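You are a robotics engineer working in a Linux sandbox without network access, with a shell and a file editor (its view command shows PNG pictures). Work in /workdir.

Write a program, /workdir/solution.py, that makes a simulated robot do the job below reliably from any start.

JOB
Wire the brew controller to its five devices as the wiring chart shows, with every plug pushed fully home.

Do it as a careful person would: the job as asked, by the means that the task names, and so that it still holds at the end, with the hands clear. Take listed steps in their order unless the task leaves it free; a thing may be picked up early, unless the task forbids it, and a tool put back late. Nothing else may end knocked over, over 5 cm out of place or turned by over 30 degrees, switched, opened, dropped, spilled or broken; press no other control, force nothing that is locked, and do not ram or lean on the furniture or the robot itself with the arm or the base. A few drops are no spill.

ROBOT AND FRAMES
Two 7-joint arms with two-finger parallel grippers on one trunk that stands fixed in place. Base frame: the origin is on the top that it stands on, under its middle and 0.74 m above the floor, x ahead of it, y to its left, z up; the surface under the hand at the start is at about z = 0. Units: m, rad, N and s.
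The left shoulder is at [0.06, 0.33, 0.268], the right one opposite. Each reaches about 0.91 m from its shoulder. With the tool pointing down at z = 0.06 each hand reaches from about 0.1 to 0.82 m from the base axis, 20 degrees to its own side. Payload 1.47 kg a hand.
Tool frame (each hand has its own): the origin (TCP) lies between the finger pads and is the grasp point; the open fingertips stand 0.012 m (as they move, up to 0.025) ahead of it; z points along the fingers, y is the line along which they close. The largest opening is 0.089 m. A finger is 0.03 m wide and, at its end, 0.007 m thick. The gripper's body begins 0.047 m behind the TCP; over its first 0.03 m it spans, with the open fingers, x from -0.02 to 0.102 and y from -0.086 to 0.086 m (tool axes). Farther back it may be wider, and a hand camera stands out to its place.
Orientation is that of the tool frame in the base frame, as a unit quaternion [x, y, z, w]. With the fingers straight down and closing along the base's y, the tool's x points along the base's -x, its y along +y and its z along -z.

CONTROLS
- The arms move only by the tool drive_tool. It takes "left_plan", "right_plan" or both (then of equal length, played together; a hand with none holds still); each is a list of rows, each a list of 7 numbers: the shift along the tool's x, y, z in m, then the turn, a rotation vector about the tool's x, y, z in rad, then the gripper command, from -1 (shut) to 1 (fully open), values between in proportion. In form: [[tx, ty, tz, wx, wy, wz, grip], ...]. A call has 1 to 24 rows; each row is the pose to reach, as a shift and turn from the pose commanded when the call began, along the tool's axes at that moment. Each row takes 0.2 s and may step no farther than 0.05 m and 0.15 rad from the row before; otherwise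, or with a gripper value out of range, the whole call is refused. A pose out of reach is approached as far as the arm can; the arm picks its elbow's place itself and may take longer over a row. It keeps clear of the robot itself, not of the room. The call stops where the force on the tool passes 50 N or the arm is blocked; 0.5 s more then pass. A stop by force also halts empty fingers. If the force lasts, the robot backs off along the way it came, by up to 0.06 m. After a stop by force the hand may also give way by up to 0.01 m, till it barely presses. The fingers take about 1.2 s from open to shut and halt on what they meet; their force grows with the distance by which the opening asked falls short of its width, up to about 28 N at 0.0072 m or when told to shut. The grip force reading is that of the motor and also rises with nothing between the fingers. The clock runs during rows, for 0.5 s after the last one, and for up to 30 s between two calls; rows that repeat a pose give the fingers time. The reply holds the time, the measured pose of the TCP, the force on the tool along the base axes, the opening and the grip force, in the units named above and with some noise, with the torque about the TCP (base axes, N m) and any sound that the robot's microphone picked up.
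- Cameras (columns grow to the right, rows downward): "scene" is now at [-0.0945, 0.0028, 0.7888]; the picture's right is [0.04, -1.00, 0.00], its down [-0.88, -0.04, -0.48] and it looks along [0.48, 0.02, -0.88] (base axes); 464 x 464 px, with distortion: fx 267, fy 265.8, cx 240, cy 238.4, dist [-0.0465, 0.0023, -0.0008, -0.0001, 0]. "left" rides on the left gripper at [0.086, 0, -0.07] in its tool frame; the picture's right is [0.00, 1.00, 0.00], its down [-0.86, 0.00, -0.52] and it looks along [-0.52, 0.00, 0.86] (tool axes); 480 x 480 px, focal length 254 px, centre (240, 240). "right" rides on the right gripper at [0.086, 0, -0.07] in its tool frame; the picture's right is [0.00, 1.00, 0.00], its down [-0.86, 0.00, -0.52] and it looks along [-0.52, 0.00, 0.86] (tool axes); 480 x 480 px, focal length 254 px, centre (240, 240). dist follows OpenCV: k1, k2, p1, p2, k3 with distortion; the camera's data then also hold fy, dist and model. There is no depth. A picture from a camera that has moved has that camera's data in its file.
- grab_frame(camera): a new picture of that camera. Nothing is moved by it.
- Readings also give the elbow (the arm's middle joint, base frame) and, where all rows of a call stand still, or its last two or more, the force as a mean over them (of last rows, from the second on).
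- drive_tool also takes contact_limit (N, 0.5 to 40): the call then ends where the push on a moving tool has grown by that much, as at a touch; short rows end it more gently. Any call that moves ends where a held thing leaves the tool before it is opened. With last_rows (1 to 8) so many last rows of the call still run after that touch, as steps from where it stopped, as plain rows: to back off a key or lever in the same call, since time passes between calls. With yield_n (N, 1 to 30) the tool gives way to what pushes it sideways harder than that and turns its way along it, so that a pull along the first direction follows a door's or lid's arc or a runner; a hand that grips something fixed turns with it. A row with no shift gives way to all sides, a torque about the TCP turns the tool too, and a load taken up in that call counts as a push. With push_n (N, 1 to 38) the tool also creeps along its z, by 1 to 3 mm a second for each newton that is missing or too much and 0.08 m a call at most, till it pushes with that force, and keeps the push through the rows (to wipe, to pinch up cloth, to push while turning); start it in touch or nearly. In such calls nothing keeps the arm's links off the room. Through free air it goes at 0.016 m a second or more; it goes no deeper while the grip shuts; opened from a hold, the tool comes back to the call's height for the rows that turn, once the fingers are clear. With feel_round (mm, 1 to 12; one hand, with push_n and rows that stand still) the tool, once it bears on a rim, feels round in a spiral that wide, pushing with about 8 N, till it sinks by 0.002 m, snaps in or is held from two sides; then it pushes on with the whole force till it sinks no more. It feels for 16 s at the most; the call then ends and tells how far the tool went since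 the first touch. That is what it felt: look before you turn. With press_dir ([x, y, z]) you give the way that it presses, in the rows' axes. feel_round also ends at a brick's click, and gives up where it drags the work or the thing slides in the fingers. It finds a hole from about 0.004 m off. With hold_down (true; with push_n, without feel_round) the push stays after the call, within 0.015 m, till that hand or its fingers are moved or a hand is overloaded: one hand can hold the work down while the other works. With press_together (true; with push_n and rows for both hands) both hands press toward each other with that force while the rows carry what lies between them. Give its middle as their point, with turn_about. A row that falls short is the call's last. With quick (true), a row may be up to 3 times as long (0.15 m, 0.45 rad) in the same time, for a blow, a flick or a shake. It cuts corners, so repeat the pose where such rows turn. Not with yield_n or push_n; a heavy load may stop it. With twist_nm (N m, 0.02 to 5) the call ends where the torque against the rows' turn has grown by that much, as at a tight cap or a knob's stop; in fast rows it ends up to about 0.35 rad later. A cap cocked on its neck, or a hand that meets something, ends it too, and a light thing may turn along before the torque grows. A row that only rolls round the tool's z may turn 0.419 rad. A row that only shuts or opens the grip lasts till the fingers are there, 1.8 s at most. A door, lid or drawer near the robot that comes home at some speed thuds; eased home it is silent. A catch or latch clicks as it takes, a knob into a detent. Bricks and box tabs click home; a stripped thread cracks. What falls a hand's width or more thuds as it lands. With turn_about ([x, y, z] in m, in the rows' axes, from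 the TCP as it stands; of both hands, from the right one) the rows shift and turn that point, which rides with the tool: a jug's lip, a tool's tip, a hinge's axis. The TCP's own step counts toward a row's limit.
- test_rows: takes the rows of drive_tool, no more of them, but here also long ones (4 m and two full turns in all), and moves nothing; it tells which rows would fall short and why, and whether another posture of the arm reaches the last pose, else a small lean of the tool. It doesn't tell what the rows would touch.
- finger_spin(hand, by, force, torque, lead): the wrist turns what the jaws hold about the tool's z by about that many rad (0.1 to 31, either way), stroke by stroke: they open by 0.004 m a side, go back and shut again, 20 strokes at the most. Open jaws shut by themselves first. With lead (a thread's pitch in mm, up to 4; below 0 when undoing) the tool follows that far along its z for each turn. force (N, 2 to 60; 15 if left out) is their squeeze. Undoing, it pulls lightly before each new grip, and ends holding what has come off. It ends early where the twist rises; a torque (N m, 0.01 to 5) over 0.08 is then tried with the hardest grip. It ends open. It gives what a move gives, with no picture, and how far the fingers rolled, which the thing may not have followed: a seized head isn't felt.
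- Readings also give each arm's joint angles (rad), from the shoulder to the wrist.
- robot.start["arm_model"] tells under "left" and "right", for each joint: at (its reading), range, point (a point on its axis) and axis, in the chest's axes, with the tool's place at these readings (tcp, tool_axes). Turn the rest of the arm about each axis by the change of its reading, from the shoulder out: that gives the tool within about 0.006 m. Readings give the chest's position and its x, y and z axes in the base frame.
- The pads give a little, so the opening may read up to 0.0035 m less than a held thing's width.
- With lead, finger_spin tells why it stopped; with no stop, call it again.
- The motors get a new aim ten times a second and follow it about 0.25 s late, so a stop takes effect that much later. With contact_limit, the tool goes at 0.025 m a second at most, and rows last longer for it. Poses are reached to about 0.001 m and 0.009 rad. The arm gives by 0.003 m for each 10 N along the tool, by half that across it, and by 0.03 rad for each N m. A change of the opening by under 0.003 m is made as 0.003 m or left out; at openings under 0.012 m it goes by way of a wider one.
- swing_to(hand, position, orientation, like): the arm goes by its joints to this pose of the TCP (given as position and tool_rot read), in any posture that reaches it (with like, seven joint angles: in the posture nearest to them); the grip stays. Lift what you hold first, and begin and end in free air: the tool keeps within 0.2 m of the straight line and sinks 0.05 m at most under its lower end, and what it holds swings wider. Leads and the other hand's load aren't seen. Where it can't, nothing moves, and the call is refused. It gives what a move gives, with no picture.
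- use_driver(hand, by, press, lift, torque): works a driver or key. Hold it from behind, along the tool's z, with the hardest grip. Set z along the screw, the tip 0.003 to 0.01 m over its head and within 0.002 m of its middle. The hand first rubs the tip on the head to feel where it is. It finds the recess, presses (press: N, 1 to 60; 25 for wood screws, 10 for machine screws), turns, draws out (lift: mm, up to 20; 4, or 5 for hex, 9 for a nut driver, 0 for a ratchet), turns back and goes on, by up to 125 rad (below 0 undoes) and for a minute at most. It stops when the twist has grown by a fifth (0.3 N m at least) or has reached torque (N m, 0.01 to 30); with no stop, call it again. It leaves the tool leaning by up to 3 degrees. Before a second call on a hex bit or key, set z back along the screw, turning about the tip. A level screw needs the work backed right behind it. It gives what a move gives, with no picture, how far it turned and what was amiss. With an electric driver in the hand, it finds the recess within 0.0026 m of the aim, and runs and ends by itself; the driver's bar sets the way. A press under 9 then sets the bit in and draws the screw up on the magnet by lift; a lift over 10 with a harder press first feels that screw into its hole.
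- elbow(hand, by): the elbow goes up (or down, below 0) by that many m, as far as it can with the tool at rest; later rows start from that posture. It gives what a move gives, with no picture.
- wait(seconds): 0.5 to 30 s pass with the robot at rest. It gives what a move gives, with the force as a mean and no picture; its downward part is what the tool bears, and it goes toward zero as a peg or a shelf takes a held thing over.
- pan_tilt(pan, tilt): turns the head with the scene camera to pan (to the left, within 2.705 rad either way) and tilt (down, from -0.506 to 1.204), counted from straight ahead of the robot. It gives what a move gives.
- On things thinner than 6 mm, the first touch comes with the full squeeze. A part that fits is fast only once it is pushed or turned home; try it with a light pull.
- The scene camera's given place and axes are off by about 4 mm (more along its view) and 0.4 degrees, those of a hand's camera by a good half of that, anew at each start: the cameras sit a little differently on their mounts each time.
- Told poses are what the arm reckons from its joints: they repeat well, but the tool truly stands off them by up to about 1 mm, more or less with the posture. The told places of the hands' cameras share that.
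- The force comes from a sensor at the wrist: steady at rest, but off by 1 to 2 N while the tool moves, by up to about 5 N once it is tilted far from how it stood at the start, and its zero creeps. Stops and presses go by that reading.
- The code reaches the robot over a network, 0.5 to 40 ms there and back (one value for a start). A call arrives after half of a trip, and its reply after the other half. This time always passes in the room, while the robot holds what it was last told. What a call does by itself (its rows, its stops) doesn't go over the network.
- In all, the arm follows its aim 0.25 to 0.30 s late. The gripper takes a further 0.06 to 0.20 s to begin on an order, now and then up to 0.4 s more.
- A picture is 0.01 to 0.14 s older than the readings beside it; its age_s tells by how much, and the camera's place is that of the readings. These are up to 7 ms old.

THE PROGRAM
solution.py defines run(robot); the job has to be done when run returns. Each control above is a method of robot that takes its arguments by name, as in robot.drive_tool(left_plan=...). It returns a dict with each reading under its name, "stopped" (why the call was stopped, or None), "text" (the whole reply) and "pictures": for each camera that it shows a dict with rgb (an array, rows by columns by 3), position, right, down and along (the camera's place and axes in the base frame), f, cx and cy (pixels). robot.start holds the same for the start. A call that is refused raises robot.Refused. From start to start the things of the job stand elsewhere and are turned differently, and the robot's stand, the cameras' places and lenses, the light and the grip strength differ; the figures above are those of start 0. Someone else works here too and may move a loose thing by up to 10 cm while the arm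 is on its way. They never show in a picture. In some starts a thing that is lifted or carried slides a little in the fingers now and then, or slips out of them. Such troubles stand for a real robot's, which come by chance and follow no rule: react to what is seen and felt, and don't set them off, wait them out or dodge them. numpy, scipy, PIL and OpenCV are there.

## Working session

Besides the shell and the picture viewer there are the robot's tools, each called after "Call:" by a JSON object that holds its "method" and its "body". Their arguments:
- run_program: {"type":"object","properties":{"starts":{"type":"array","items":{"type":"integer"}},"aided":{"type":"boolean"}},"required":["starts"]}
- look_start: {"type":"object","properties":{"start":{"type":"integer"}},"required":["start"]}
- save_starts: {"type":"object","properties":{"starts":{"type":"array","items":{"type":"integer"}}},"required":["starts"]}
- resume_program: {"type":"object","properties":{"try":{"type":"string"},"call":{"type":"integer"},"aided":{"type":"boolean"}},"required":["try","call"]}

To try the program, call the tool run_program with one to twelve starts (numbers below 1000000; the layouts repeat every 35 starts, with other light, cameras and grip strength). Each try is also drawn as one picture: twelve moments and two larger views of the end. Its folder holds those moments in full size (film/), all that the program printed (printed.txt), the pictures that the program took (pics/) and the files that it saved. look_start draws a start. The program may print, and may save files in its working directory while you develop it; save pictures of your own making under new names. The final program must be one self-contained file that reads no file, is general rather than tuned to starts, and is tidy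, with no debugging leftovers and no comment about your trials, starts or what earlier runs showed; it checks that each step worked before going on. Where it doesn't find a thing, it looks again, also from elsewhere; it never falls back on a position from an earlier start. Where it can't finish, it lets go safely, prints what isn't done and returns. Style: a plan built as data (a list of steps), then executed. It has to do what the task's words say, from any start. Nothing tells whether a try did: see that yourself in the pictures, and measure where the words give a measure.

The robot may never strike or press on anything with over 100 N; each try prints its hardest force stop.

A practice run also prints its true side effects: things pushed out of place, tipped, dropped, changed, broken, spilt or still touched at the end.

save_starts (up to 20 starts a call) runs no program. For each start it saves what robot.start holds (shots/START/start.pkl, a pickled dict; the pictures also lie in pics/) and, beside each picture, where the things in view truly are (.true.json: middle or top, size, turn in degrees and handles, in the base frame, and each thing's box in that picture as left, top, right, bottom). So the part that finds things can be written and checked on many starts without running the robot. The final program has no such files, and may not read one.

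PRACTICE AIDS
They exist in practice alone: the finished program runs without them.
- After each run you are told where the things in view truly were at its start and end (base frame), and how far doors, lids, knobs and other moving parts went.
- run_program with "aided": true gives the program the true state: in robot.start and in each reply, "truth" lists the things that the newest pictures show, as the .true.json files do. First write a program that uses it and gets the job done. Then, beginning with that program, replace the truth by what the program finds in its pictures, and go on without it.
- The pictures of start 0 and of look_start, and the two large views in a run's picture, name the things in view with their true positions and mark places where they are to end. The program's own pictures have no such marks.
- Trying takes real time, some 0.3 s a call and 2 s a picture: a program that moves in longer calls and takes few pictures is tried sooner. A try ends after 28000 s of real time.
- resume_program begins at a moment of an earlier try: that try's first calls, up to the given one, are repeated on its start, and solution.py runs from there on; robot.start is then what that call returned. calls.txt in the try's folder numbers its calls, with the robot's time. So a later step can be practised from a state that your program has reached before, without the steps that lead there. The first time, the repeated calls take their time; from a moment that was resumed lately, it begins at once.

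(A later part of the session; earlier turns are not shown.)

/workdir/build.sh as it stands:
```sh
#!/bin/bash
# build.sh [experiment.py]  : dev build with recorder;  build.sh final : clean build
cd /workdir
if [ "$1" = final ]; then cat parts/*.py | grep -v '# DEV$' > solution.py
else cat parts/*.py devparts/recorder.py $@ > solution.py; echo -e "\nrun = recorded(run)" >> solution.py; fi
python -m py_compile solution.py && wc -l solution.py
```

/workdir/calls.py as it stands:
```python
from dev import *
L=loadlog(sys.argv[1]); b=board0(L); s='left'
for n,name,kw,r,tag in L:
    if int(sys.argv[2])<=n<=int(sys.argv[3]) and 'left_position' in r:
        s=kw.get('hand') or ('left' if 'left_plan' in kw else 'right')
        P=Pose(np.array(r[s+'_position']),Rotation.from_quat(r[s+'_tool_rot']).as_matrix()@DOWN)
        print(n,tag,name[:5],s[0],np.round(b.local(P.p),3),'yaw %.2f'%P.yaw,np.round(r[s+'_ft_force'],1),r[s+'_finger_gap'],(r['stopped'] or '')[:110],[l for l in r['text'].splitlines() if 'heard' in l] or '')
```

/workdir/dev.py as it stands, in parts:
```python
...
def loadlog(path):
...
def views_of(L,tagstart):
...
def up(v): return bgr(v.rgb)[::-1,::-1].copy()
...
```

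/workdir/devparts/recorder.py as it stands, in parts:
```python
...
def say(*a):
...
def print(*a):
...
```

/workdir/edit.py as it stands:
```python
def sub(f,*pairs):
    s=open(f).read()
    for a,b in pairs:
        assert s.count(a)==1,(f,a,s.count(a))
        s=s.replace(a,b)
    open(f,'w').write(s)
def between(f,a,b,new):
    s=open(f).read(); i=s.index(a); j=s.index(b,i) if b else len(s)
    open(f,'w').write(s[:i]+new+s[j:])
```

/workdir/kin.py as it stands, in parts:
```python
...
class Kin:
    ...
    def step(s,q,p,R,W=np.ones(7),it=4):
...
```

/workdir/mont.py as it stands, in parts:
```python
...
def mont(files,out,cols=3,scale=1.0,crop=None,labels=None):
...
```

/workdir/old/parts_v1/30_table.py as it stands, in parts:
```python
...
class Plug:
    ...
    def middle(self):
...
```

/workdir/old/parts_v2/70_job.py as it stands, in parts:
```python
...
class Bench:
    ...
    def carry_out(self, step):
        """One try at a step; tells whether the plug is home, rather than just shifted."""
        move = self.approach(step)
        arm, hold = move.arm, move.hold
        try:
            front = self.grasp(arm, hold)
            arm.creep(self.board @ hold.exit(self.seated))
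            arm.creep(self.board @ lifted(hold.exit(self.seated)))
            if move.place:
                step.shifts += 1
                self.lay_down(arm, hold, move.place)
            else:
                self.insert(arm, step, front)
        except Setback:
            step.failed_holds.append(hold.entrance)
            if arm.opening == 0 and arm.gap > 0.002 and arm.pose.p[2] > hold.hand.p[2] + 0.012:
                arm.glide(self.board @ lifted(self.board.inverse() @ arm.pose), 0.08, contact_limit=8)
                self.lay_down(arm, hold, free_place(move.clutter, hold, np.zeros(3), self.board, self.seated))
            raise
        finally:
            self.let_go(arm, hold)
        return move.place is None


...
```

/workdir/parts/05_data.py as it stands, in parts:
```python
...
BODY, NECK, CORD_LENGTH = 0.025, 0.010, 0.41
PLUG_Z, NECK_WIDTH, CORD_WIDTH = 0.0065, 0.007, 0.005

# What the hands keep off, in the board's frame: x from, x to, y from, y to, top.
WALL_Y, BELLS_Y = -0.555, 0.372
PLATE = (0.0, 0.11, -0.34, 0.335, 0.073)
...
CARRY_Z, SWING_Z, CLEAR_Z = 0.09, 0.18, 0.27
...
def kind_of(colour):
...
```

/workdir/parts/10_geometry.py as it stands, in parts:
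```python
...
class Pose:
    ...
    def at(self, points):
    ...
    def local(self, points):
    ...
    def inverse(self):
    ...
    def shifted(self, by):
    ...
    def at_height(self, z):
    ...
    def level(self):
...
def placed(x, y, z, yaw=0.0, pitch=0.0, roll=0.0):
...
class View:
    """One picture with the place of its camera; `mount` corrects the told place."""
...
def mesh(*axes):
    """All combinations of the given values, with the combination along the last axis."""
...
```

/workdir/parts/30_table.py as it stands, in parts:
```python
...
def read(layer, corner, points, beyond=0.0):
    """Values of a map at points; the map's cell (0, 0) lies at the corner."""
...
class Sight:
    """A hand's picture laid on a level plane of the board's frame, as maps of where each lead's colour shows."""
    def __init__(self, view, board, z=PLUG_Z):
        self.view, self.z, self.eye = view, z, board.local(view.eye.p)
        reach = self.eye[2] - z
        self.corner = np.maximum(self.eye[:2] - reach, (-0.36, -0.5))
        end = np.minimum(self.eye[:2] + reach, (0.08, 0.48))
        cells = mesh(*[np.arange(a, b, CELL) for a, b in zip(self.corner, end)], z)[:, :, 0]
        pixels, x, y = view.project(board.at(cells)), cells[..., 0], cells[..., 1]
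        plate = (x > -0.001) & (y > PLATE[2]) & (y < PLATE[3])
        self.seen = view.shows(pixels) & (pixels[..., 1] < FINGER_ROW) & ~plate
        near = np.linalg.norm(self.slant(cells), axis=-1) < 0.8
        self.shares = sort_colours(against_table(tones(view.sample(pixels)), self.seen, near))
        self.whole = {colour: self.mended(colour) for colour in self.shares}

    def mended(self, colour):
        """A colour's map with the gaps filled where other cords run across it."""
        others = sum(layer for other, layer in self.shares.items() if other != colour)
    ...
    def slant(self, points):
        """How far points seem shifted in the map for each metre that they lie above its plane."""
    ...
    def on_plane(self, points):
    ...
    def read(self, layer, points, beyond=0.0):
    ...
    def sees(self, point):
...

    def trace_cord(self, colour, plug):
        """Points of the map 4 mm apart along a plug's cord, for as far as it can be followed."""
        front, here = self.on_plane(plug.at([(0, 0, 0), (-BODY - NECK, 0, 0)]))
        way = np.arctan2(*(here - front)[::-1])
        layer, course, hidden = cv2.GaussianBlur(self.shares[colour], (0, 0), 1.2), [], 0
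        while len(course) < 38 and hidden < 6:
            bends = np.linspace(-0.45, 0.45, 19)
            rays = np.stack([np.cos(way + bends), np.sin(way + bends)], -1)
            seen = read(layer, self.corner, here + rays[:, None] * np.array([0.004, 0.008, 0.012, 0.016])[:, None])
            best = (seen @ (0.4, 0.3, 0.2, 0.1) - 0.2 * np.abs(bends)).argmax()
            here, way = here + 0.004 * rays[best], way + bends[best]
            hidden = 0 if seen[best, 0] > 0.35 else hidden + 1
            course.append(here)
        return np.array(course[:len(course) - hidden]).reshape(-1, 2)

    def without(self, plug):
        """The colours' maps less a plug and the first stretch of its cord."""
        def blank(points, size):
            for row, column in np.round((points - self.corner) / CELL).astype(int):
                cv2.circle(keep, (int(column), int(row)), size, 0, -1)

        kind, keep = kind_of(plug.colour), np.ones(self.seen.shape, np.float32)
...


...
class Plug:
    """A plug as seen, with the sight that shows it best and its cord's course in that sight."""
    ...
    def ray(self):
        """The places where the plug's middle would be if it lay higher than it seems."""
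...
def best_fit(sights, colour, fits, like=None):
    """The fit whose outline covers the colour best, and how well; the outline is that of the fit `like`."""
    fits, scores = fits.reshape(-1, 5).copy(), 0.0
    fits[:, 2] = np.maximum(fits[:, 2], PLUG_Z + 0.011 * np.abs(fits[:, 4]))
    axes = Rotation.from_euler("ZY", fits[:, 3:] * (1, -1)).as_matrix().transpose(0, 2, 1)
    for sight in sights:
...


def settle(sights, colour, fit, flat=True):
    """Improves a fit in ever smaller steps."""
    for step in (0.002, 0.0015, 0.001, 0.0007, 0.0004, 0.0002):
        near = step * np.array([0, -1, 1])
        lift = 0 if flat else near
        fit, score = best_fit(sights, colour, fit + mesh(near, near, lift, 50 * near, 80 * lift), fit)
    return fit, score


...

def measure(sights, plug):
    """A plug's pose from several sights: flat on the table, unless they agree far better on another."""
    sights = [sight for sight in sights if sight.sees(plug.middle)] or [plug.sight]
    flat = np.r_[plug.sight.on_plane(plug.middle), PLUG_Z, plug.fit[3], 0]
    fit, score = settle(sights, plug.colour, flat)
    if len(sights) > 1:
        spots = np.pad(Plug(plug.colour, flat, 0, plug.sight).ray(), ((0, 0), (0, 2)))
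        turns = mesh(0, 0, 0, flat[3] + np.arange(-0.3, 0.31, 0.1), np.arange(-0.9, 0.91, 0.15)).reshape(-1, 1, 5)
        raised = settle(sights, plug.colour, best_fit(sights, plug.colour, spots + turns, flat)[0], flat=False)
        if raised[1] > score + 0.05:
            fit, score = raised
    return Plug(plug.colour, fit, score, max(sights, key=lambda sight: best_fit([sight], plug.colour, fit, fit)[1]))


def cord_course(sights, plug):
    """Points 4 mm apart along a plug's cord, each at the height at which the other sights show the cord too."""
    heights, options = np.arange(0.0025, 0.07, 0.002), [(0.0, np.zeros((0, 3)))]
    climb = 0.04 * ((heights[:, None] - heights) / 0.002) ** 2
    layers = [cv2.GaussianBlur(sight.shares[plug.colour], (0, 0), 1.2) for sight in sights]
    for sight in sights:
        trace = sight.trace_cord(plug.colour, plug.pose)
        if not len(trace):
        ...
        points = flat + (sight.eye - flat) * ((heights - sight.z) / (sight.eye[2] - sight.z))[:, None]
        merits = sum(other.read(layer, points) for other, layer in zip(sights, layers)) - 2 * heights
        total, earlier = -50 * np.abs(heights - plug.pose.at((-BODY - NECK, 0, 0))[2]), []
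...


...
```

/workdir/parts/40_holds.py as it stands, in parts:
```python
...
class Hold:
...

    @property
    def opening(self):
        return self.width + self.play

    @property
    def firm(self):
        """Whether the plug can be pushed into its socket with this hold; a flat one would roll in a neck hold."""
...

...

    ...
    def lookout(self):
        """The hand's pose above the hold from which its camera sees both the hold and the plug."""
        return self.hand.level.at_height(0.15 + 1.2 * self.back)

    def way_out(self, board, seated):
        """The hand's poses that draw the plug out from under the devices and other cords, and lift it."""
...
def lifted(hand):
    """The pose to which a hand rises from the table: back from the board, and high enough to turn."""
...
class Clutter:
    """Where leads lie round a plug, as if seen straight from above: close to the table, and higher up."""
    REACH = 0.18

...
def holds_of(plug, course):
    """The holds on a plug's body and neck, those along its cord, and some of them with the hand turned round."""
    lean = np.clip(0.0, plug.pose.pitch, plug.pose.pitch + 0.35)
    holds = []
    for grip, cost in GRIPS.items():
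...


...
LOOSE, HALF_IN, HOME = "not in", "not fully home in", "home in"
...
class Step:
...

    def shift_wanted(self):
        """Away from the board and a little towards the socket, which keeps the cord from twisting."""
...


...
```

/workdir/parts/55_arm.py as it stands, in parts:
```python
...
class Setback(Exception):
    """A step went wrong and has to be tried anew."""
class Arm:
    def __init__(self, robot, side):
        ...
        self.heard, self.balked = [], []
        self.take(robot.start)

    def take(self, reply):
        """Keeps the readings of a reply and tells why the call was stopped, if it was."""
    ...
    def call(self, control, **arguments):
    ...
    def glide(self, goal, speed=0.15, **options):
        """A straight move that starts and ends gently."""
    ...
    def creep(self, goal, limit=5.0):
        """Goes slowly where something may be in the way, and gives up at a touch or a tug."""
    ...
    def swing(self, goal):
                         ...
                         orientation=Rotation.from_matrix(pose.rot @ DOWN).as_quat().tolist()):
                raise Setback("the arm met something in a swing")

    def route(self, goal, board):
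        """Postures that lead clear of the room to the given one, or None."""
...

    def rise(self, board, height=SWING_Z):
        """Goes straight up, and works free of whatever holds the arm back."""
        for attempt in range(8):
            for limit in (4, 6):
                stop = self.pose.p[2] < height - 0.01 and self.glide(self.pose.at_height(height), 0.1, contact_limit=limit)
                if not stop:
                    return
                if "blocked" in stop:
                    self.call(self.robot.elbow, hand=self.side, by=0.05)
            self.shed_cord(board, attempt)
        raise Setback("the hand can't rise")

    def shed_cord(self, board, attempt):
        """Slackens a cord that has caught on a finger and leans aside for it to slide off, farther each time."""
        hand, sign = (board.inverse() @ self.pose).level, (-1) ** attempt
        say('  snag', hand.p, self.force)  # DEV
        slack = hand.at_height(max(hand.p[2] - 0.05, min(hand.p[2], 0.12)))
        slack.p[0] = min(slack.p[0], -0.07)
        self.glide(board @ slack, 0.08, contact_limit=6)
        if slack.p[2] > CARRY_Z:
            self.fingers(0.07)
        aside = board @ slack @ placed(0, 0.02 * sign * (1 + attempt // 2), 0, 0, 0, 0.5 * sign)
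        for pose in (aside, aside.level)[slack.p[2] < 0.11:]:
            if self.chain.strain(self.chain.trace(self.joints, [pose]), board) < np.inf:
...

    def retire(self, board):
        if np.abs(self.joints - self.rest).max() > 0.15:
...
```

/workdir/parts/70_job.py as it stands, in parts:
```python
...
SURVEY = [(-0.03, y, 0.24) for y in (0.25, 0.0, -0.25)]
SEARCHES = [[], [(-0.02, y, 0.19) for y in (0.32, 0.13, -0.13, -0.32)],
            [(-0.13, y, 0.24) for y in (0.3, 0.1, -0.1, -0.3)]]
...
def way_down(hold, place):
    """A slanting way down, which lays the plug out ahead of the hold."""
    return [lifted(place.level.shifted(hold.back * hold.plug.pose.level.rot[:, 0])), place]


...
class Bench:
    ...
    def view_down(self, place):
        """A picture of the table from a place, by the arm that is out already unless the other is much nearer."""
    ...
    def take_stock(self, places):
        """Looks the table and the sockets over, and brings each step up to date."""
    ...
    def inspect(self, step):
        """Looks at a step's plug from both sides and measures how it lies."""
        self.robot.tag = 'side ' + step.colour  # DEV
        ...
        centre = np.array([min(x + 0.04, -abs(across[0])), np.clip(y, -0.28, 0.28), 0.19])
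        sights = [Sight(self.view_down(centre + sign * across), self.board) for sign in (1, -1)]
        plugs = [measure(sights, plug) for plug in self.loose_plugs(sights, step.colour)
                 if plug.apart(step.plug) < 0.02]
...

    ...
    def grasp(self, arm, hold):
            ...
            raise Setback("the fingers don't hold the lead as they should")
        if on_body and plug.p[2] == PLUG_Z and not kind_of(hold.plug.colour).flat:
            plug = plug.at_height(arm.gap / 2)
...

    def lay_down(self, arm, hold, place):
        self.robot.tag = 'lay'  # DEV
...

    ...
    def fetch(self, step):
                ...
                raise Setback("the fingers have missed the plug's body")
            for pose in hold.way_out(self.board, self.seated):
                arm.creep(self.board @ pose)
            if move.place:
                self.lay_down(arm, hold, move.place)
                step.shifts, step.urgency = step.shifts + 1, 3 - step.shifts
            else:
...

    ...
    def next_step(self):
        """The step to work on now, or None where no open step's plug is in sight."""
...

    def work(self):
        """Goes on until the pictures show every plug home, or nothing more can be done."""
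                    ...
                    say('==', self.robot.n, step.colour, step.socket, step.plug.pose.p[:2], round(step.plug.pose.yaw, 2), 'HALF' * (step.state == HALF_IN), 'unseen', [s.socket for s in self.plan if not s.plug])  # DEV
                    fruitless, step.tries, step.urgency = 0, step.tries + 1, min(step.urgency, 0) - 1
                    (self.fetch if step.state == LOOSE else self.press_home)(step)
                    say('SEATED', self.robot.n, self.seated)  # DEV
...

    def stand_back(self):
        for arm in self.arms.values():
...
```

```bash
cd /workdir && cat > t49.py <<'E'
from dev import *
old_measure=measure
def rest_height(colour,pitch):
    kind,dip=kind_of(colour),np.abs(pitch)
    return np.maximum(PLUG_Z*np.cos(dip),kind.tip*np.sin(dip)+kind.hole[1]/2-0.0005)+BODY/2*np.sin(dip)
def measure2(sights,plug):
    sights=[s for s in sights if s.sees(plug.middle)] or [plug.sight]
    for _ in range(3):
        heights=cord_course(sights,plug)[2:5,2] if len(sights)>1 else []
        pitch=-np.interp(np.mean(heights) if len(heights) else 0,(0.0085,0.009,0.026,0.037,0.05),(0,0.07,0.38,0.58,0.8))
        z=rest_height(plug.colour,pitch)
        xy=plug.middle[:2]-(z-plug.middle[2])*plug.sight.slant(plug.middle)
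        fit,score=settle(sights,plug.colour,np.r_[xy,z,plug.fit[3],pitch])
        last,plug=plug,Plug(plug.colour,fit,score,max(sights,key=lambda sight: best_fit([sight],plug.colour,fit,fit)[1]))
        if abs(last.fit[4]-pitch)<0.03: break
    return plug
def load(r):
    b=Pose(*r['board']); S=[]
    for p,side,ep,er in r['pics']:
        v=View(p,side); v.eye=Pose(ep,er); S.append(Sight(v,b))
    return b,S,Plug(r['colour'],r['fit'],0,S[r['k']])
def err(b,r,plug):
    t=r['t']; kind=kind_of(r['colour']); T=b.inverse()@placed(*t['centre'],np.radians(t['yaw']+90),-np.radians(90-t['tilt']))@placed(t['size'][2]/2,0,0)
    return np.round(T.local(plug.pose.at((kind.tip,0,0)))*1000,1).tolist(),round(plug.fit[4]*57.3),round(float(plug.score),2)
if __name__=='__main__':
  E=[]
  for r in pickle.load(open('tmp/cases.pkl','rb')):
    b,S,plug=load(r)
    a=err(b,r,old_measure(S,old_measure(S[:2],plug))); c=err(b,r,measure2(S,measure2(S[:2],plug)))
    E.append(a[0]+c[0])
    if 90-r['t']['tilt']>2 or a[1] or c[1] or max(map(abs,c[0]))>3: print(r['path'],r['n'],r['colour'],90-r['t']['tilt'],a,c,flush=True)
  print(np.median(E,0),np.std(E,0))
E
timeout 570 python t49.py
```

```text
020_start0 514 blue 11 ([-0.1, 1.0, 2.2], 0, 0.82) ([-1.2, 0.5, -2.3], -15, 0.83)
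020_start0 781 black 3 ([-0.4, -1.6, 0.6], 0, 0.79) ([-0.4, -1.6, 0.6], 0, 0.79)
020_start0 803 black 3 ([-0.4, -1.8, 0.6], 0, 0.78) ([-0.4, -1.8, 0.6], 0, 0.78)
020_start0 835 black 9 ([-0.2, -0.6, 2.0], 0, 0.75) ([-0.7, -0.8, 0.1], -9, 0.76)
020_start0 954 blue 33 ([-7.1, -0.8, -1.4], -52, 0.75) ([-0.0, 0.1, 1.5], -24, 0.58)
020_start0 983 blue 33 ([-10.4, 0.4, -1.5], -59, 0.77) ([0.1, -0.4, 1.6], -29, 0.54)
020_start0 1013 blue 33 ([-13.0, -0.3, -1.9], -60, 0.76) ([0.7, -0.2, 0.7], -29, 0.58)
020_start0 1036 blue 33 ([-12.4, -0.8, -2.4], -60, 0.75) ([1.1, -0.2, 1.0], -26, 0.59)
020_start0 1059 blue 33 ([-11.3, -0.4, -2.3], -59, 0.75) ([1.7, -0.3, 1.4], -24, 0.58)
020_start0 1082 blue 33 ([-12.8, -0.4, -2.2], -60, 0.77) ([-0.1, -1.0, 0.2], -31, 0.58)
020_start0 1105 blue 33 ([-10.7, -0.2, -3.4], -60, 0.76) ([0.9, 0.2, 0.9], -26, 0.59)
020_start0 1128 blue 33 ([-11.8, -0.4, -2.2], -59, 0.77) ([-0.3, 0.2, 0.1], -33, 0.59)
020_start0 1151 blue 33 ([-11.8, -0.2, -1.7], -58, 0.78) ([0.5, 0.2, 0.6], -29, 0.6)
020_start0 1174 blue 33 ([-11.8, -0.6, -2.9], -60, 0.77) ([0.7, -0.4, 0.8], -29, 0.59)
020_start5 652 yellow 12 ([-1.0, 0.3, -1.6], -15, 0.77) ([-0.9, 0.3, -1.9], -16, 0.77)
020_start6 312 blue 6 ([-0.3, 0.6, 1.1], 0, 0.86) ([-0.5, 0.7, -0.4], -6, 0.88)
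022_start0 108 blue 33 ([-2.3, -1.1, -8.1], -61, 0.78) ([0.1, -1.3, 7.4], 0, 0.58)
022_start0 139 blue 21 ([-0.9, -0.6, 0.8], -15, 0.8) ([-1.2, -0.5, 0.7], -16, 0.8)
022_start0 187 black 8 ([-1.8, -1.8, 1.5], 0, 0.73) ([-2.3, -1.9, -0.3], -8, 0.78)
022_start0 238 blue 13 ([-0.0, 0.1, 3.2], 0, 0.77) ([-0.4, 0.0, 0.8], -8, 0.78)
023_start0 404 black 3 ([-0.0, -1.3, 0.6], 0, 0.8) ([-0.0, -1.3, 0.6], 0, 0.8)
023_start0 436 black 21 ([-0.5, 0.4, -0.5], -19, 0.75) ([-1.1, -0.1, -0.6], -21, 0.73)
023_start11 490 black 3 ([1.1, 0.6, 0.8], 0, 0.68) ([0.8, 0.6, -0.3], -6, 0.68)
023_start11 520 black 3 ([1.2, 0.6, 0.8], 0, 0.69) ([0.7, 0.4, -0.4], -6, 0.69)
023_start11 588 black 6 ([1.4, 0.4, 1.1], 0, 0.72) ([1.0, 0.5, -0.1], -6, 0.72)
023_start12 358 white 9 ([1.8, 0.1, 2.4], 0, 0.81) ([1.4, 0.1, 0.8], -8, 0.84)
023_start13 375 white 3 ([1.7, 0.3, 0.8], 0, 0.83) ([1.5, -0.1, -0.3], -6, 0.85)
023_start15 224 blue 12 ([0.4, -0.2, 2.9], 0, 0.83) ([0.4, -0.2, 2.9], 0, 0.83)
023_start15 255 blue 10 ([0.2, 0.9, 3.0], 0, 0.85) ([-0.2, 1.0, 0.8], -8, 0.87)
023_start15 353 blue 11 ([0.4, -0.3, 2.5], 0, 0.82) ([-0.2, -0.8, -0.3], -10, 0.87)
023_start17 38 white 1 ([-1.2, -1.5, -1.3], -11, 0.86) ([-0.4, -1.6, -1.2], -6, 0.84)
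023_start17 288 yellow 10 ([-1.4, -0.1, -1.1], -13, 0.8) ([-1.4, -0.5, -0.8], -13, 0.8)
023_start17 701 white 0 ([2.6, 0.3, -0.5], 0, 0.88) ([1.7, 0.1, -1.9], -7, 0.89)
023_start17 909 yellow 5 ([-103.3, -12.8, 0.1], 2, 0.37) ([-98.8, -14.5, -11.8], -27, 0.34)
023_start17 954 yellow 5 ([-0.1, 0.8, 1.7], 0, 0.58) ([-0.7, 0.3, 0.5], -4, 0.61)
023_start19 301 yellow 4 ([-0.6, 0.3, 1.3], 0, 0.71) ([-0.6, 0.3, 1.3], 0, 0.71)
[ 0.3  0.  -0.5  0.3  0.  -0.5] [7.7463 1.1113 0.9768 7.0343 1.2094 1.1095]
```

```bash
cd /workdir && python calls.py runs/023_start17 228 238 | cut -c1-150; python calls.py runs/023_start17 305 315 | cut -c1-150; python brief.py 23 19 | cut -c1-250; python - <<'E'
from dev import *
ims=[];lab=[]
for path,lo,hi in (('runs/023_start17',211,232),('runs/023_start17',288,308)):
    L=loadlog(path); V=[v for t in ('side','close') for v in views_of(L,t) if lo<=v.n<=hi]
    ims+=[up(v) for v in V[:3]]; lab+=[v.n for v in V[:3]]
mont(ims,'tmp/a.png',3,1.2,(0,120,480,480),lab)
E
```

```text
228 side yellow swing r [-0.079 -0.247  0.186] yaw -0.58 [-0.1 -0.2  0. ] 0.022  
229 side yellow drive r [-0.078 -0.247  0.186] yaw -0.58 [-0.1  0.   0.3] 0.016  
230 side yellow drive r [-0.078 -0.247  0.186] yaw -0.58 [-0.2  0.   0.2] 0.016  
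232 take drive r [-0.08  -0.246  0.11 ] yaw -0.59 [0.1 0.1 0.2] 0.016  
233 take drive r [-0.079 -0.246  0.11 ] yaw -0.59 [0.1 0.  0.2] 0.016  
234 take drive r [-0.078 -0.247  0.032] yaw -0.59 [ 0.5 -0.3  1.9] 0.016 stopped in row 11 (right hand): the force on the tool changed by as much as w
235 take drive r [-0.078 -0.247  0.032] yaw -0.59 [ 0.1 -0.4  1.2] 0.016  
236 letgo drive r [-0.078 -0.247  0.032] yaw -0.59 [-0.1 -0.5  0.8] 0.0127  
237 letgo drive r [-0.079 -0.247  0.27 ] yaw -0.59 [ 0.  -0.1 -0.1] 0.0127  
238 survey swing r [-0.029 -0.25   0.24 ] yaw -0.00 [-0.1 -0.4  0.2] 0.0127  
305 side yellow swing r [-0.072 -0.224  0.201] yaw -1.21 [-0.5 -0.1  0.3] 0.0137  
306 side yellow swing r [-0.089 -0.193  0.18 ] yaw 0.09 [-0.7  0.   0.1] 0.0137  
307 side yellow drive r [-0.088 -0.193  0.151] yaw 0.09 [-0.6  0.   0.1] 0.0189  
308 side yellow drive r [-0.088 -0.193  0.151] yaw 0.09 [-0.6  0.1  0. ] 0.0189  
310 take drive r [-0.088 -0.193  0.11 ] yaw 0.09 [-0.6 -0.1  0.2] 0.0237  
311 take drive r [-0.088 -0.193  0.11 ] yaw 0.09 [-0.6 -0.2  0.2] 0.0237  
312 take drive r [-0.088 -0.193  0.032] yaw 0.09 [-0.5 -0.2  0.2] 0.0237 stopped in row 11 (right hand): the force on the tool changed by as much as w
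313 take drive r [-0.088 -0.193  0.033] yaw 0.09 [-0.6 -0.2  0.1] 0.0237  
314 letgo drive r [-0.088 -0.193  0.033] yaw 0.09 [-0.7 -0.3  0.1] 0.0237  
315 letgo drive r [-0.089 -0.193  0.271] yaw 0.09 [-0.9 -0.3  0.2] 0.0237  
##### 023_start19
board 0.7356 [0.4641, 0.001, 0.0001] 0.0008 15 |   .
146 yellow TEMP [-0.0075, -0.3305] 0.62  | right cost 1.03 mess 0.04 grip -0.032     to None  
207 yellow cTEMP [-0.0437, -0.2849] -0.6  | right cost 3.16 mess 0.15 cord 0.038 z 0.001     to [-0.146, -0.267]  the fingers can't get down round the lead.
247 yellow cTEMP [-0.04, -0.2838] -0.68  | right cost 3.35 mess 0.00 cord 0.094 z 0.001     to [-0.17, -0.245] | n3 
414 blue pH [-0.0251, 0.025] 0.3  | right cost 3.28 mess 0.03 cord 0.134 z 0.001     to [-0.197, 0.002] | n3 gap 0 the fingers don't hold the lead as they should.
447 blue pH [-0.0242, 0.024] 0.33  | left cost 5.12 mess 0.57 cord 0.030 z 0.001     to [-0.12, 0.02]  
589 black BATTERY [-0.0834, 0.1692] 0.37  | left cost 0.39 mess 0.00 grip -0.020     to None  touch [4.0, -1.1, 0.6] felt [10.7, -0.8, -3.4] pushed [10.7, -1.0, -3.7] [-0.0, 8.9, 0.1] [-21.0, 1.1, 7.3] ['heard: snap']
636 red cHEAT [-0.0542, 0.2264] 0.34  | left cost 0.14 mess 0.00 grip -0.020     to None  touch [1.7, 0.8, -0.6] felt [3.7, -0.5, -4.6] pushed [9.4, -0.9, -8.9] [-0.0, 9.6, -0.0] [-38.6, -0.1, 1.2] the plug doesn't go home.
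698 red HEATER [-0.0773, 0.2928] 0.62  | left cost 0.64 mess 0.00 grip -0.020  (0.0, 0.022, 0.013)   to None  touch [1.8, -1.2, 0.5] felt [5.8, -0.8, 0.5] pushed [10.1, -1.0, 0.1] [-0.3, 4.9, -0.2] [-28.4, -0.2, 3.2] ['heard: snap']
plain 7
```

View /workdir/tmp/a.png

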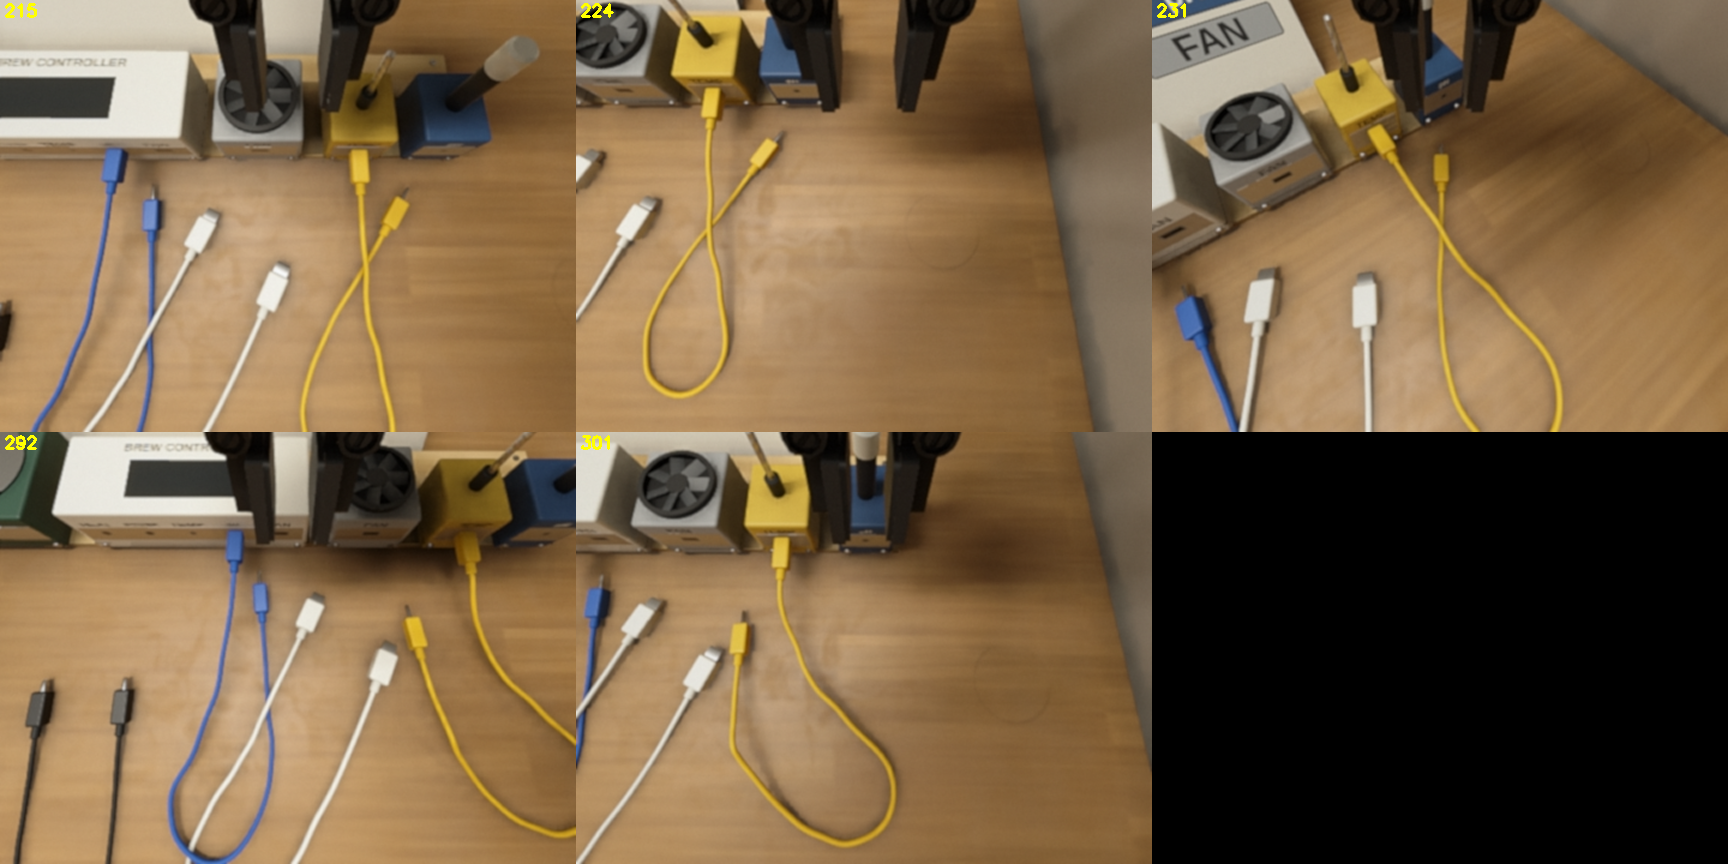

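```bash
cd /workdir && cat > e1.py <<'E'
from edit import *
f='parts/30_table.py'
between(f,'    def trace_cord(','    def without(','''    def trace_cord(self, colour, plug):
        """Points of the map 4 mm apart along a plug's cord, for as far as it can be followed, also under others."""
        front, here = self.on_plane(plug.at([(0, 0, 0), (-BODY - NECK, 0, 0)]))
        way, bends = np.arctan2(*(here - front)[::-1]), np.linspace(-0.45, 0.45, 19)
        course, found, doubt = [], 0, 0.0
        while len(course) < 54 and doubt < 6:
            rays = np.stack([np.cos(way + bends), np.sin(way + bends)], -1)
            ahead = here + rays[:, None] * np.array([0.004, 0.008, 0.012, 0.016])[:, None]
            seen = read(self.soft[colour], self.corner, ahead)
            covered = read(self.any_lead, self.corner, ahead) * (found > 3)
            best = (np.maximum(seen, 0.25 * covered) @ (0.4, 0.3, 0.2, 0.1) - 0.2 * np.abs(bends)).argmax()
            here, way, doubt = ahead[best, 0], way + bends[best], doubt + 1 - 0.6 * covered[best, 0]
            course.append(here)
            if seen[best, 0] > 0.35:
                found, doubt = len(course), 0.0
        return np.array(course[:found]).reshape(-1, 2)

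''')
sub(f,('''        self.whole = {colour: self.mended(colour) for colour in self.shares}
''','''        self.whole = {colour: self.mended(colour) for colour in self.shares}
        self.soft = {colour: cv2.GaussianBlur(layer, (0, 0), 1.2) for colour, layer in self.shares.items()}
        self.any_lead = np.max(list(self.soft.values()), 0)
'''),
('''    fits, scores = fits.reshape(-1, 5).copy(), 0.0
    fits[:, 2] = np.maximum(fits[:, 2], PLUG_Z + 0.011 * np.abs(fits[:, 4]))
''','''    fits, scores = fits.reshape(-1, 5), 0.0
'''),
('''def settle(sights, colour, fit, flat=True):
    """Improves a fit in ever smaller steps."""''','''def settle(sights, colour, fit):
    """Improves a fit's place and yaw in ever smaller steps."""'''),
('''        lift = 0 if flat else near
        fit, score = best_fit(sights, colour, fit + mesh(near, near, lift, 50 * near, 80 * lift), fit)''','''        fit, score = best_fit(sights, colour, fit + mesh(near, near, 0, 50 * near, 0), fit)'''),
('''    layers = [cv2.GaussianBlur(sight.shares[plug.colour], (0, 0), 1.2) for sight in sights]
''',''),
('''sum(other.read(layer, points) for other, layer in zip(sights, layers))''','''sum(other.read(other.soft[plug.colour], points) for other in sights)'''))
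between(f,'def measure(','def cord_course(','''def measure(sights, plug):
    """A plug's pose from several sights: nose down where its cord is held up, and on the table if they agree."""
    def found(fit):
        fit, score = settle(good, plug.colour, fit)
        return Plug(plug.colour, fit, score, max(good, key=lambda sight: best_fit([sight], plug.colour, fit, fit)[1]))

    kind, good = kind_of(plug.colour), [sight for sight in sights if sight.sees(plug.middle)] or [plug.sight]
    for _ in range(2):
        heights = cord_course(sights, plug)[2:5, 2]
        dip = np.interp(heights.mean() if len(heights) else 0, *NOSE_DIP)
        z = max(PLUG_Z, kind.tip * np.sin(dip) + kind.hole[1] / 2 - 0.0005) + BODY / 2 * np.sin(dip)
        place = plug.middle[:2] - (z - plug.middle[2]) * plug.sight.slant(plug.middle)
        plug = found(np.r_[place, z, plug.fit[3], -dip])
    if plug.score < 0.5:
        raised = found(best_fit(good, plug.colour, np.pad(plug.ray(), ((0, 0), (0, 2))) + (0, 0, 0, plug.fit[3], 0))[0])
        if raised.score > plug.score + 0.15:
            return raised
    return plug


''')
sub('parts/05_data.py',('''PLUG_Z, NECK_WIDTH, CORD_WIDTH = 0.0065, 0.007, 0.005
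''','''PLUG_Z, NECK_WIDTH, CORD_WIDTH = 0.0065, 0.007, 0.005
# How far a lying plug's nose dips, by the height of its cord just behind the neck.
NOSE_DIP = ([0.0085, 0.009, 0.026, 0.037, 0.05], [0.0, 0.07, 0.38, 0.58, 0.8])
'''))
f='parts/40_holds.py'
sub(f,('REACH = 0.18','REACH = 0.24'),('0.15 + 1.2 * self.back)','0.15 + 1.2 * min(self.back, 0.1))'),
('''    lean = np.clip(0.0, plug.pose.pitch, plug.pose.pitch + 0.35)
''','''    lean = min(0.0, plug.pose.pitch + 0.35)
'''))
f='parts/55_arm.py'
between(f,'    def rise(','    def retire(','''    def rise(self, board, height=SWING_Z):
        """Goes straight up, and works free of whatever holds the arm back."""
        for attempt in range(10):
            if self.pose.p[2] > height - 0.01:
                return
            stop = self.glide(self.pose.at_height(height), 0.1, contact_limit=4 + attempt // 3)
            if not stop:
                return
            if "blocked" in stop:
                self.call(self.robot.elbow, hand=self.side, by=0.05)
            self.give_way(board)
        raise Setback("the hand can't rise")

    def give_way(self, board):
        """Follows the pull of a cord that has come taut round the fingers, or backs off what they rub on."""
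        hand, pull = board.inverse() @ self.pose, (self.force - self.unloaded) @ board.rot
        say('  snag', self.robot.n, hand.p, pull)  # DEV
        goal = hand.shifted(0.04 * pull / max(np.linalg.norm(pull), 3.0))
        goal.p[0] = min(goal.p[0], max(hand.p[0], -0.055))
        goal.p[2] = max(goal.p[2], np.clip(hand.p[2], 0.045, 0.11))
        self.glide(board @ goal, 0.08, contact_limit=8)

''')
sub(f,('''                raise Setback("the arm met something in a swing")
''','''                raise Setback("the arm met something in a swing")
        self.unloaded = self.force
'''),('''        self.take(robot.start)
''','''        self.take(robot.start)
        self.unloaded = self.force
'''))
f='parts/70_job.py'
sub(f,('''    return [lifted(place.level.shifted(hold.back * hold.plug.pose.level.rot[:, 0])), place]''',
'''    ahead = np.interp(hold.back, (0, 0.08, 0.16), (0, 0.08, 0))
    return [lifted(place.level.shifted(ahead * hold.plug.pose.level.rot[:, 0])), place]'''),
('''        if on_body and plug.p[2] == PLUG_Z and not''','''        if on_body and abs(plug.p[2] - PLUG_Z) < 0.001 and not'''),
('''            for pose in hold.way_out(self.board, self.seated):
                arm.creep(self.board @ pose)
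''','''            self.draw_out(arm, hold)
'''),
('''    def lay_down(self, arm''','''    def draw_out(self, arm, hold):
        """Lifts a held lead; where another cord holds the fingers back, they give way to it and go up."""
        if any(arm.glide(self.board @ pose, 0.08, contact_limit=4) for pose in hold.way_out(self.board, self.seated)):
            arm.give_way(self.board)
            arm.rise(self.board, CARRY_Z)

    def lay_down(self, arm'''),
('''                    fruitless, step.tries, step.urgency = 0, step.tries + 1, min(step.urgency, 0) - 1
''','''                    fruitless, step.tries = 0, step.tries + 1
                    step.urgency = 4 - 2 * (step.tries - step.shifts) ** 2
'''))
E
python e1.py && ./build.sh && sed -i 's/^old_measure=measure/old_measure=measure/' t49.py && cat > t50.py <<'E'
from t49 import *
E=[]
for r in pickle.load(open('tmp/cases.pkl','rb')):
    b,S,plug=load(r); t=time.time()
    p=measure(S,measure(S[:2],plug)); c=err(b,r,p); E.append(c[0]+[time.time()-t,len(p.cord)])
    if 90-r['t']['tilt']>5 or c[1] or max(map(abs,c[0]))>3: print(r['path'],r['n'],r['colour'],90-r['t']['tilt'],c,len(p.cord),flush=True)
print(np.median(E,0),np.std(E,0))
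E
timeout 570 python t50.py
```

```text
1539 solution.py
020_start0 514 blue 11 ([-1.2, 0.7, -1.6], -14, 0.83) 54
020_start0 835 black 9 ([-0.7, -0.5, 0.2], -9, 0.75) 32
020_start0 954 blue 33 ([-0.4, -0.1, 1.2], -26, 0.59) 54
020_start0 983 blue 33 ([0.0, -0.4, 1.5], -29, 0.54) 54
020_start0 1013 blue 33 ([-0.3, -0.2, 0.1], -31, 0.59) 54
020_start0 1036 blue 33 ([1.1, -0.1, 1.0], -26, 0.59) 54
020_start0 1059 blue 33 ([1.0, -0.1, 0.9], -27, 0.58) 54
020_start0 1082 blue 33 ([-2.5, -1.0, -1.3], -40, 0.61) 54
020_start0 1105 blue 33 ([1.0, 0.2, 0.9], -26, 0.59) 54
020_start0 1128 blue 33 ([-1.7, 0.1, -0.8], -39, 0.62) 54
020_start0 1151 blue 33 ([0.1, -0.2, 0.4], -31, 0.6) 54
020_start0 1174 blue 33 ([0.7, -0.5, 0.8], -29, 0.59) 54
020_start5 652 yellow 12 ([-1.0, 0.3, -1.7], -16, 0.77) 54
020_start6 312 blue 6 ([-0.5, 0.7, -0.4], -6, 0.88) 48
022_start0 108 blue 33 ([0.5, -1.4, 5.6], -6, 0.58) 54
022_start0 139 blue 21 ([-1.2, -0.5, 1.0], -16, 0.8) 53
022_start0 187 black 8 ([-2.6, -2.0, -0.5], -10, 0.78) 34
022_start0 238 blue 13 ([-0.3, 0.1, 0.9], -8, 0.78) 51
023_start0 436 black 21 ([-1.0, -0.1, -0.6], -21, 0.73) 40
023_start11 490 black 3 ([0.9, 0.7, -0.3], -6, 0.68) 31
023_start11 520 black 3 ([0.7, 0.4, -0.3], -6, 0.69) 31
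023_start11 588 black 6 ([1.2, 0.5, -0.0], -6, 0.72) 29
023_start12 358 white 9 ([1.3, 0.1, 0.8], -8, 0.84) 29
023_start13 375 white 3 ([1.5, -0.1, -0.3], -6, 0.85) 28
023_start15 224 blue 12 ([-0.3, -0.3, 0.0], -10, 0.84) 54
023_start15 255 blue 10 ([-0.3, 0.6, 0.7], -8, 0.86) 42
023_start15 353 blue 11 ([-0.2, -0.4, -0.2], -10, 0.87) 42
023_start17 38 white 1 ([-0.4, -1.6, -1.2], -6, 0.84) 30
023_start17 288 yellow 10 ([-1.5, -0.2, -0.7], -13, 0.8) 44
023_start17 909 yellow 5 ([-104.3, -16.0, -9.6], -8, 0.34) 17
023_start17 954 yellow 5 ([-1.0, 0.3, 0.1], -6, 0.62) 47
[ 0.3    0.    -0.5    0.112 32.   ] [7.423  1.2975 0.8871 0.0137 9.6513]
```

```bash
cd /workdir && python t45.py runs/023_start17 588 211 2>&1 | cut -c1-600
```

```text
588 2 white [-0.0266 -0.168   0.0065  7.2054  0.    ] 20 0.0 [7, 7, 7, 7, 7, 7, 7, 7, 7, 7, 7, 9, 9, 9, 9, 9, 11, 11, 11, 11]
    [(0.062, 9.1)]
588 3 white [-0.0261 -0.1678  0.0065  7.1954  0.    ] 54 0.0 [7, 7, 7, 7, 7, 7, 7, 7, 7, 7, 7, 7, 7, 7, 9, 9, 11, 11, 11, 11, 11, 11, 13, 15, 17, 19, 17, 15, 13, 11, 9, 9, 9, 9, 9, 7, 7, 5, 5, 5, 5, 7, 7, 7, 7, 7, 7, 7, 7, 7, 7, 7, 7, 7]
    [(0.07, 8.6), (0.078, 8.2), (0.086, 8.6), (0.094, 9.9), (0.102, 10.8), (0.11, 12.1), (0.118, 13.7), (0.126, 13.7), (0.134, 12.6), (0.142, 11.0), (0.15, 9.7), (0.158, 9.2), (0.166, 9.9), (0.174, 10.2), (0.182, 10.1), (0.19, 8.3), (0.198, 5.8)]
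211 2 yellow [-0.0469 -0.2679  0.0065  5.7096  0.    ] 39 0.0 [7, 7, 7, 7, 7, 7, 7, 7, 7, 5, 5, 5, 7, 5, 2, 2, 5, 5, 5, 5, 5, 5, 5, 2, 2, 2, 5, 5, 5, 5, 5, 5, 5, 5, 5, 5, 2, 2, 2]
    [(0.03, 0.9), (0.038, 2.0), (0.046, 3.3), (0.054, 3.2), (0.062, 3.4), (0.07, 2.9), (0.078, 1.4), (0.086, 1.1), (0.094, 0.7), (0.102, 0.7), (0.11, 0.8), (0.118, 0.8), (0.126, 0.9), (0.134, 1.0), (0.142, 1.2)]
211 3 yellow [-0.0475 -0.2679  0.0065  5.7096  0.    ] 40 0.01 [7, 7, 7, 7, 7, 5, 5, 7, 7, 7, 5, 5, 7, 5, 2, 2, 5, 5, 5, 5, 5, 5, 5, 5, 5, 5, 5, 5, 5, 5, 5, 5, 5, 5, 5, 5, 5, 2, 2, 2]
    [(0.03, 0.9), (0.038, 0.9), (0.046, 1.2), (0.054, 1.1), (0.062, 1.3), (0.07, 1.3), (0.078, 1.3), (0.086, 1.2), (0.094, 0.7), (0.102, 0.7), (0.11, 0.8), (0.118, 0.8), (0.126, 0.9), (0.134, 0.9), (0.142, 1.1)]
```

View /workdir/tmp/a.png

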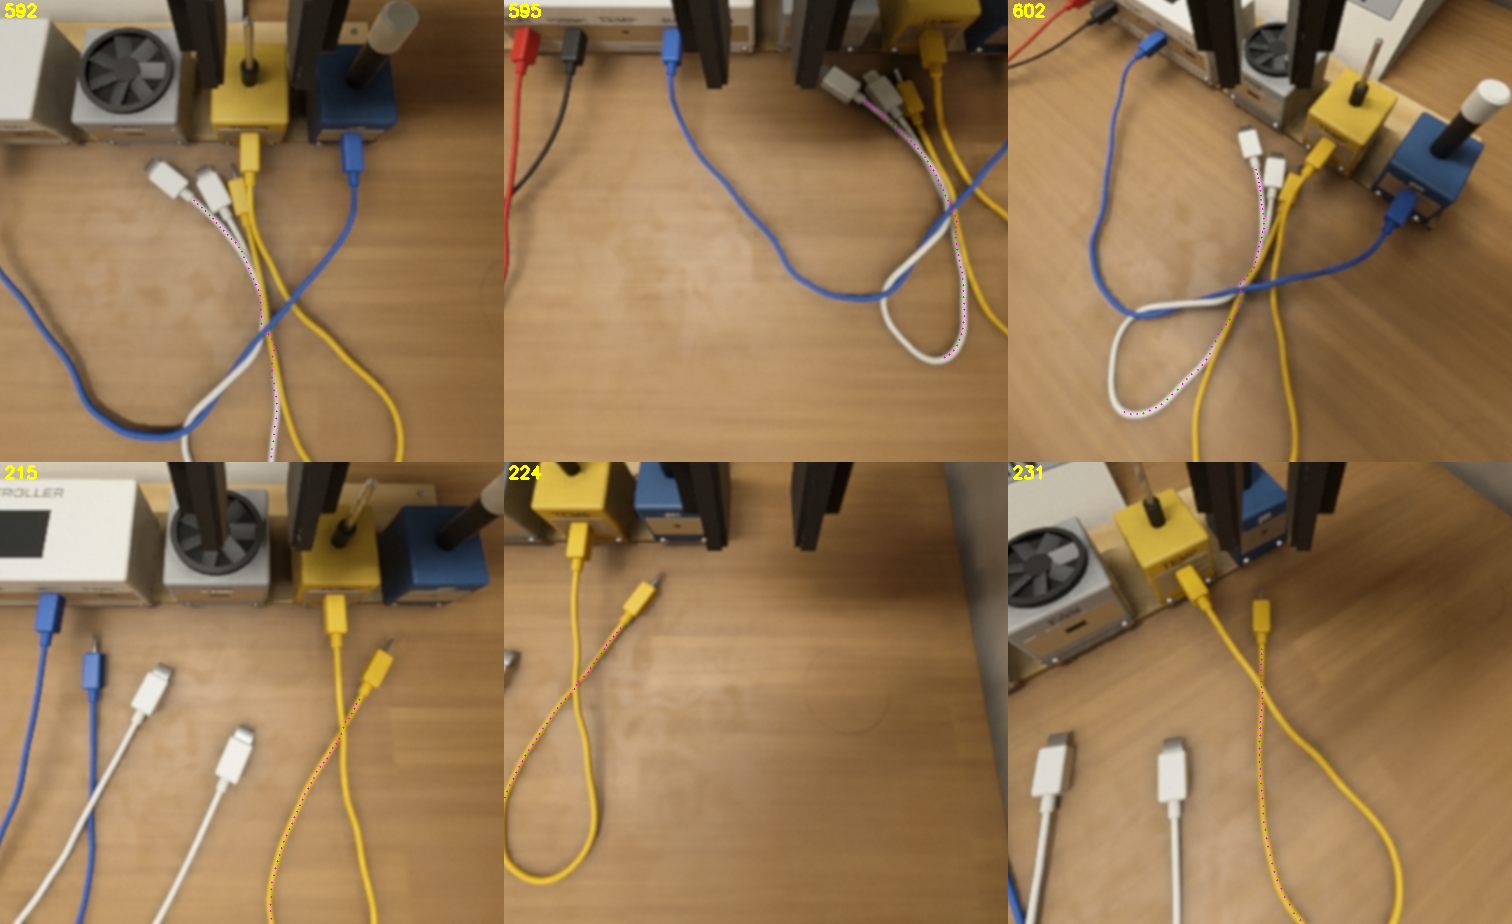

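```bash
cd /workdir && cat > e2.py <<'E'
from edit import *
sub('parts/30_table.py',('len(course) < 54','len(course) < 62'))
sub('parts/40_holds.py',('''    def shift_wanted(self):''','''    @property
    def misses(self):
        """The tries so far that have got the plug nowhere."""
        return self.tries - self.shifts

    def shift_wanted(self):'''))
f='parts/70_job.py'
sub(f,('''        """Looks at a step's plug from both sides and measures how it lies."""''','''        """Measures how a step's plug lies, from both sides and, after a miss, from farther back as well."""'''),
('''        sights = [Sight(self.view_down(centre + sign * across), self.board) for sign in (1, -1)]
''','''        places = [centre + across, centre - across] + [(max(x - 0.06, -0.13), centre[1], 0.24)] * (step.misses > 0)
        sights = [Sight(self.view_down(place), self.board) for place in places]
'''))
between(f,'    def work(self):','    def stand_back','''    def attempt(self, step):
        """One try at a step. A plug that has just been laid down comes next; one that keeps failing has to wait."""
        say('==', self.robot.n, step.colour, step.socket, step.plug.pose.p[:2], round(step.plug.pose.yaw, 2), 'HALF' * (step.state == HALF_IN), 'unseen', [s.socket for s in self.plan if not s.plug])  # DEV
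        try:
            (self.fetch if step.state == LOOSE else self.press_home)(step)
            step.urgency = 4 - step.shifts
            say('SEATED', self.robot.n, self.seated)  # DEV
        except Setback as setback:
            print(f"The {step.colour} plug for {step.socket} needs another try: {setback}.")
            step.urgency = 4 - 2 * (step.misses + 1) ** 2
        step.tries += 1

    def work(self):
        """Goes on until the pictures show every plug home, or nothing more can be done."""
        fruitless = 0
        while fruitless < 2 * len(SEARCHES):
            try:
                self.take_stock(SURVEY + SEARCHES[fruitless % len(SEARCHES)])
            except Setback as setback:
                print(f"Looking again: {setback}.")
                fruitless += 1
                continue
            if all(step.state == HOME for step in self.plan):
                say('seat', self.robot.n, *[(s.socket, round(float(s.plug.pose.p[0]), 4), round(float(s.plug.score), 2)) for s in self.plan])  # DEV
                return
            step = self.next_step()
            fruitless = 0 if step else fruitless + 1
            if step:
                self.attempt(step)

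''')
sub(f,('step.shifts, step.urgency = step.shifts + 1, 3 - step.shifts','step.shifts += 1'))
E
python e2.py && grep -n "^SEATED" runs/023_start17/dev.txt | tail -3 && ./mkresume.sh 023_start17 574
```

```text
71:SEATED 476 ['BATTERY', 'controller POWER', 'TEMP', 'controller pH', 'pH']
80:SEATED 527 ['controller HEAT', 'BATTERY', 'controller POWER', 'TEMP', 'controller pH', 'pH']
89:SEATED 577 ['HEATER', 'controller HEAT', 'BATTERY', 'controller POWER', 'TEMP', 'controller pH', 'pH']
1579 solution.py
```

```bash
cd /workdir && grep -n "def attempt\|def give_way\|def draw_out\|def misses" parts/*.py && sed -n 575,580p runs/023_start17/calls.txt | cut -c1-120 && ./mkresume.sh 023_start17 577 && ls runs | tail -3
```

```text
parts/25_holes.py:35:    def misses(x):
parts/40_holds.py:167:    def misses(self):
parts/55_arm.py:132:    def give_way(self, board):
parts/70_job.py:244:    def draw_out(self, arm, hold):
parts/70_job.py:364:    def attempt(self, step):
575 970.4 s drive_tool
576 971.8 s drive_tool
577 980.5 s drive_tool
578 981.6 s swing_to
579 982.3 s drive_tool
580 982.3 s grab_frame
1579 solution.py
023_start17
023_start18
023_start19
```

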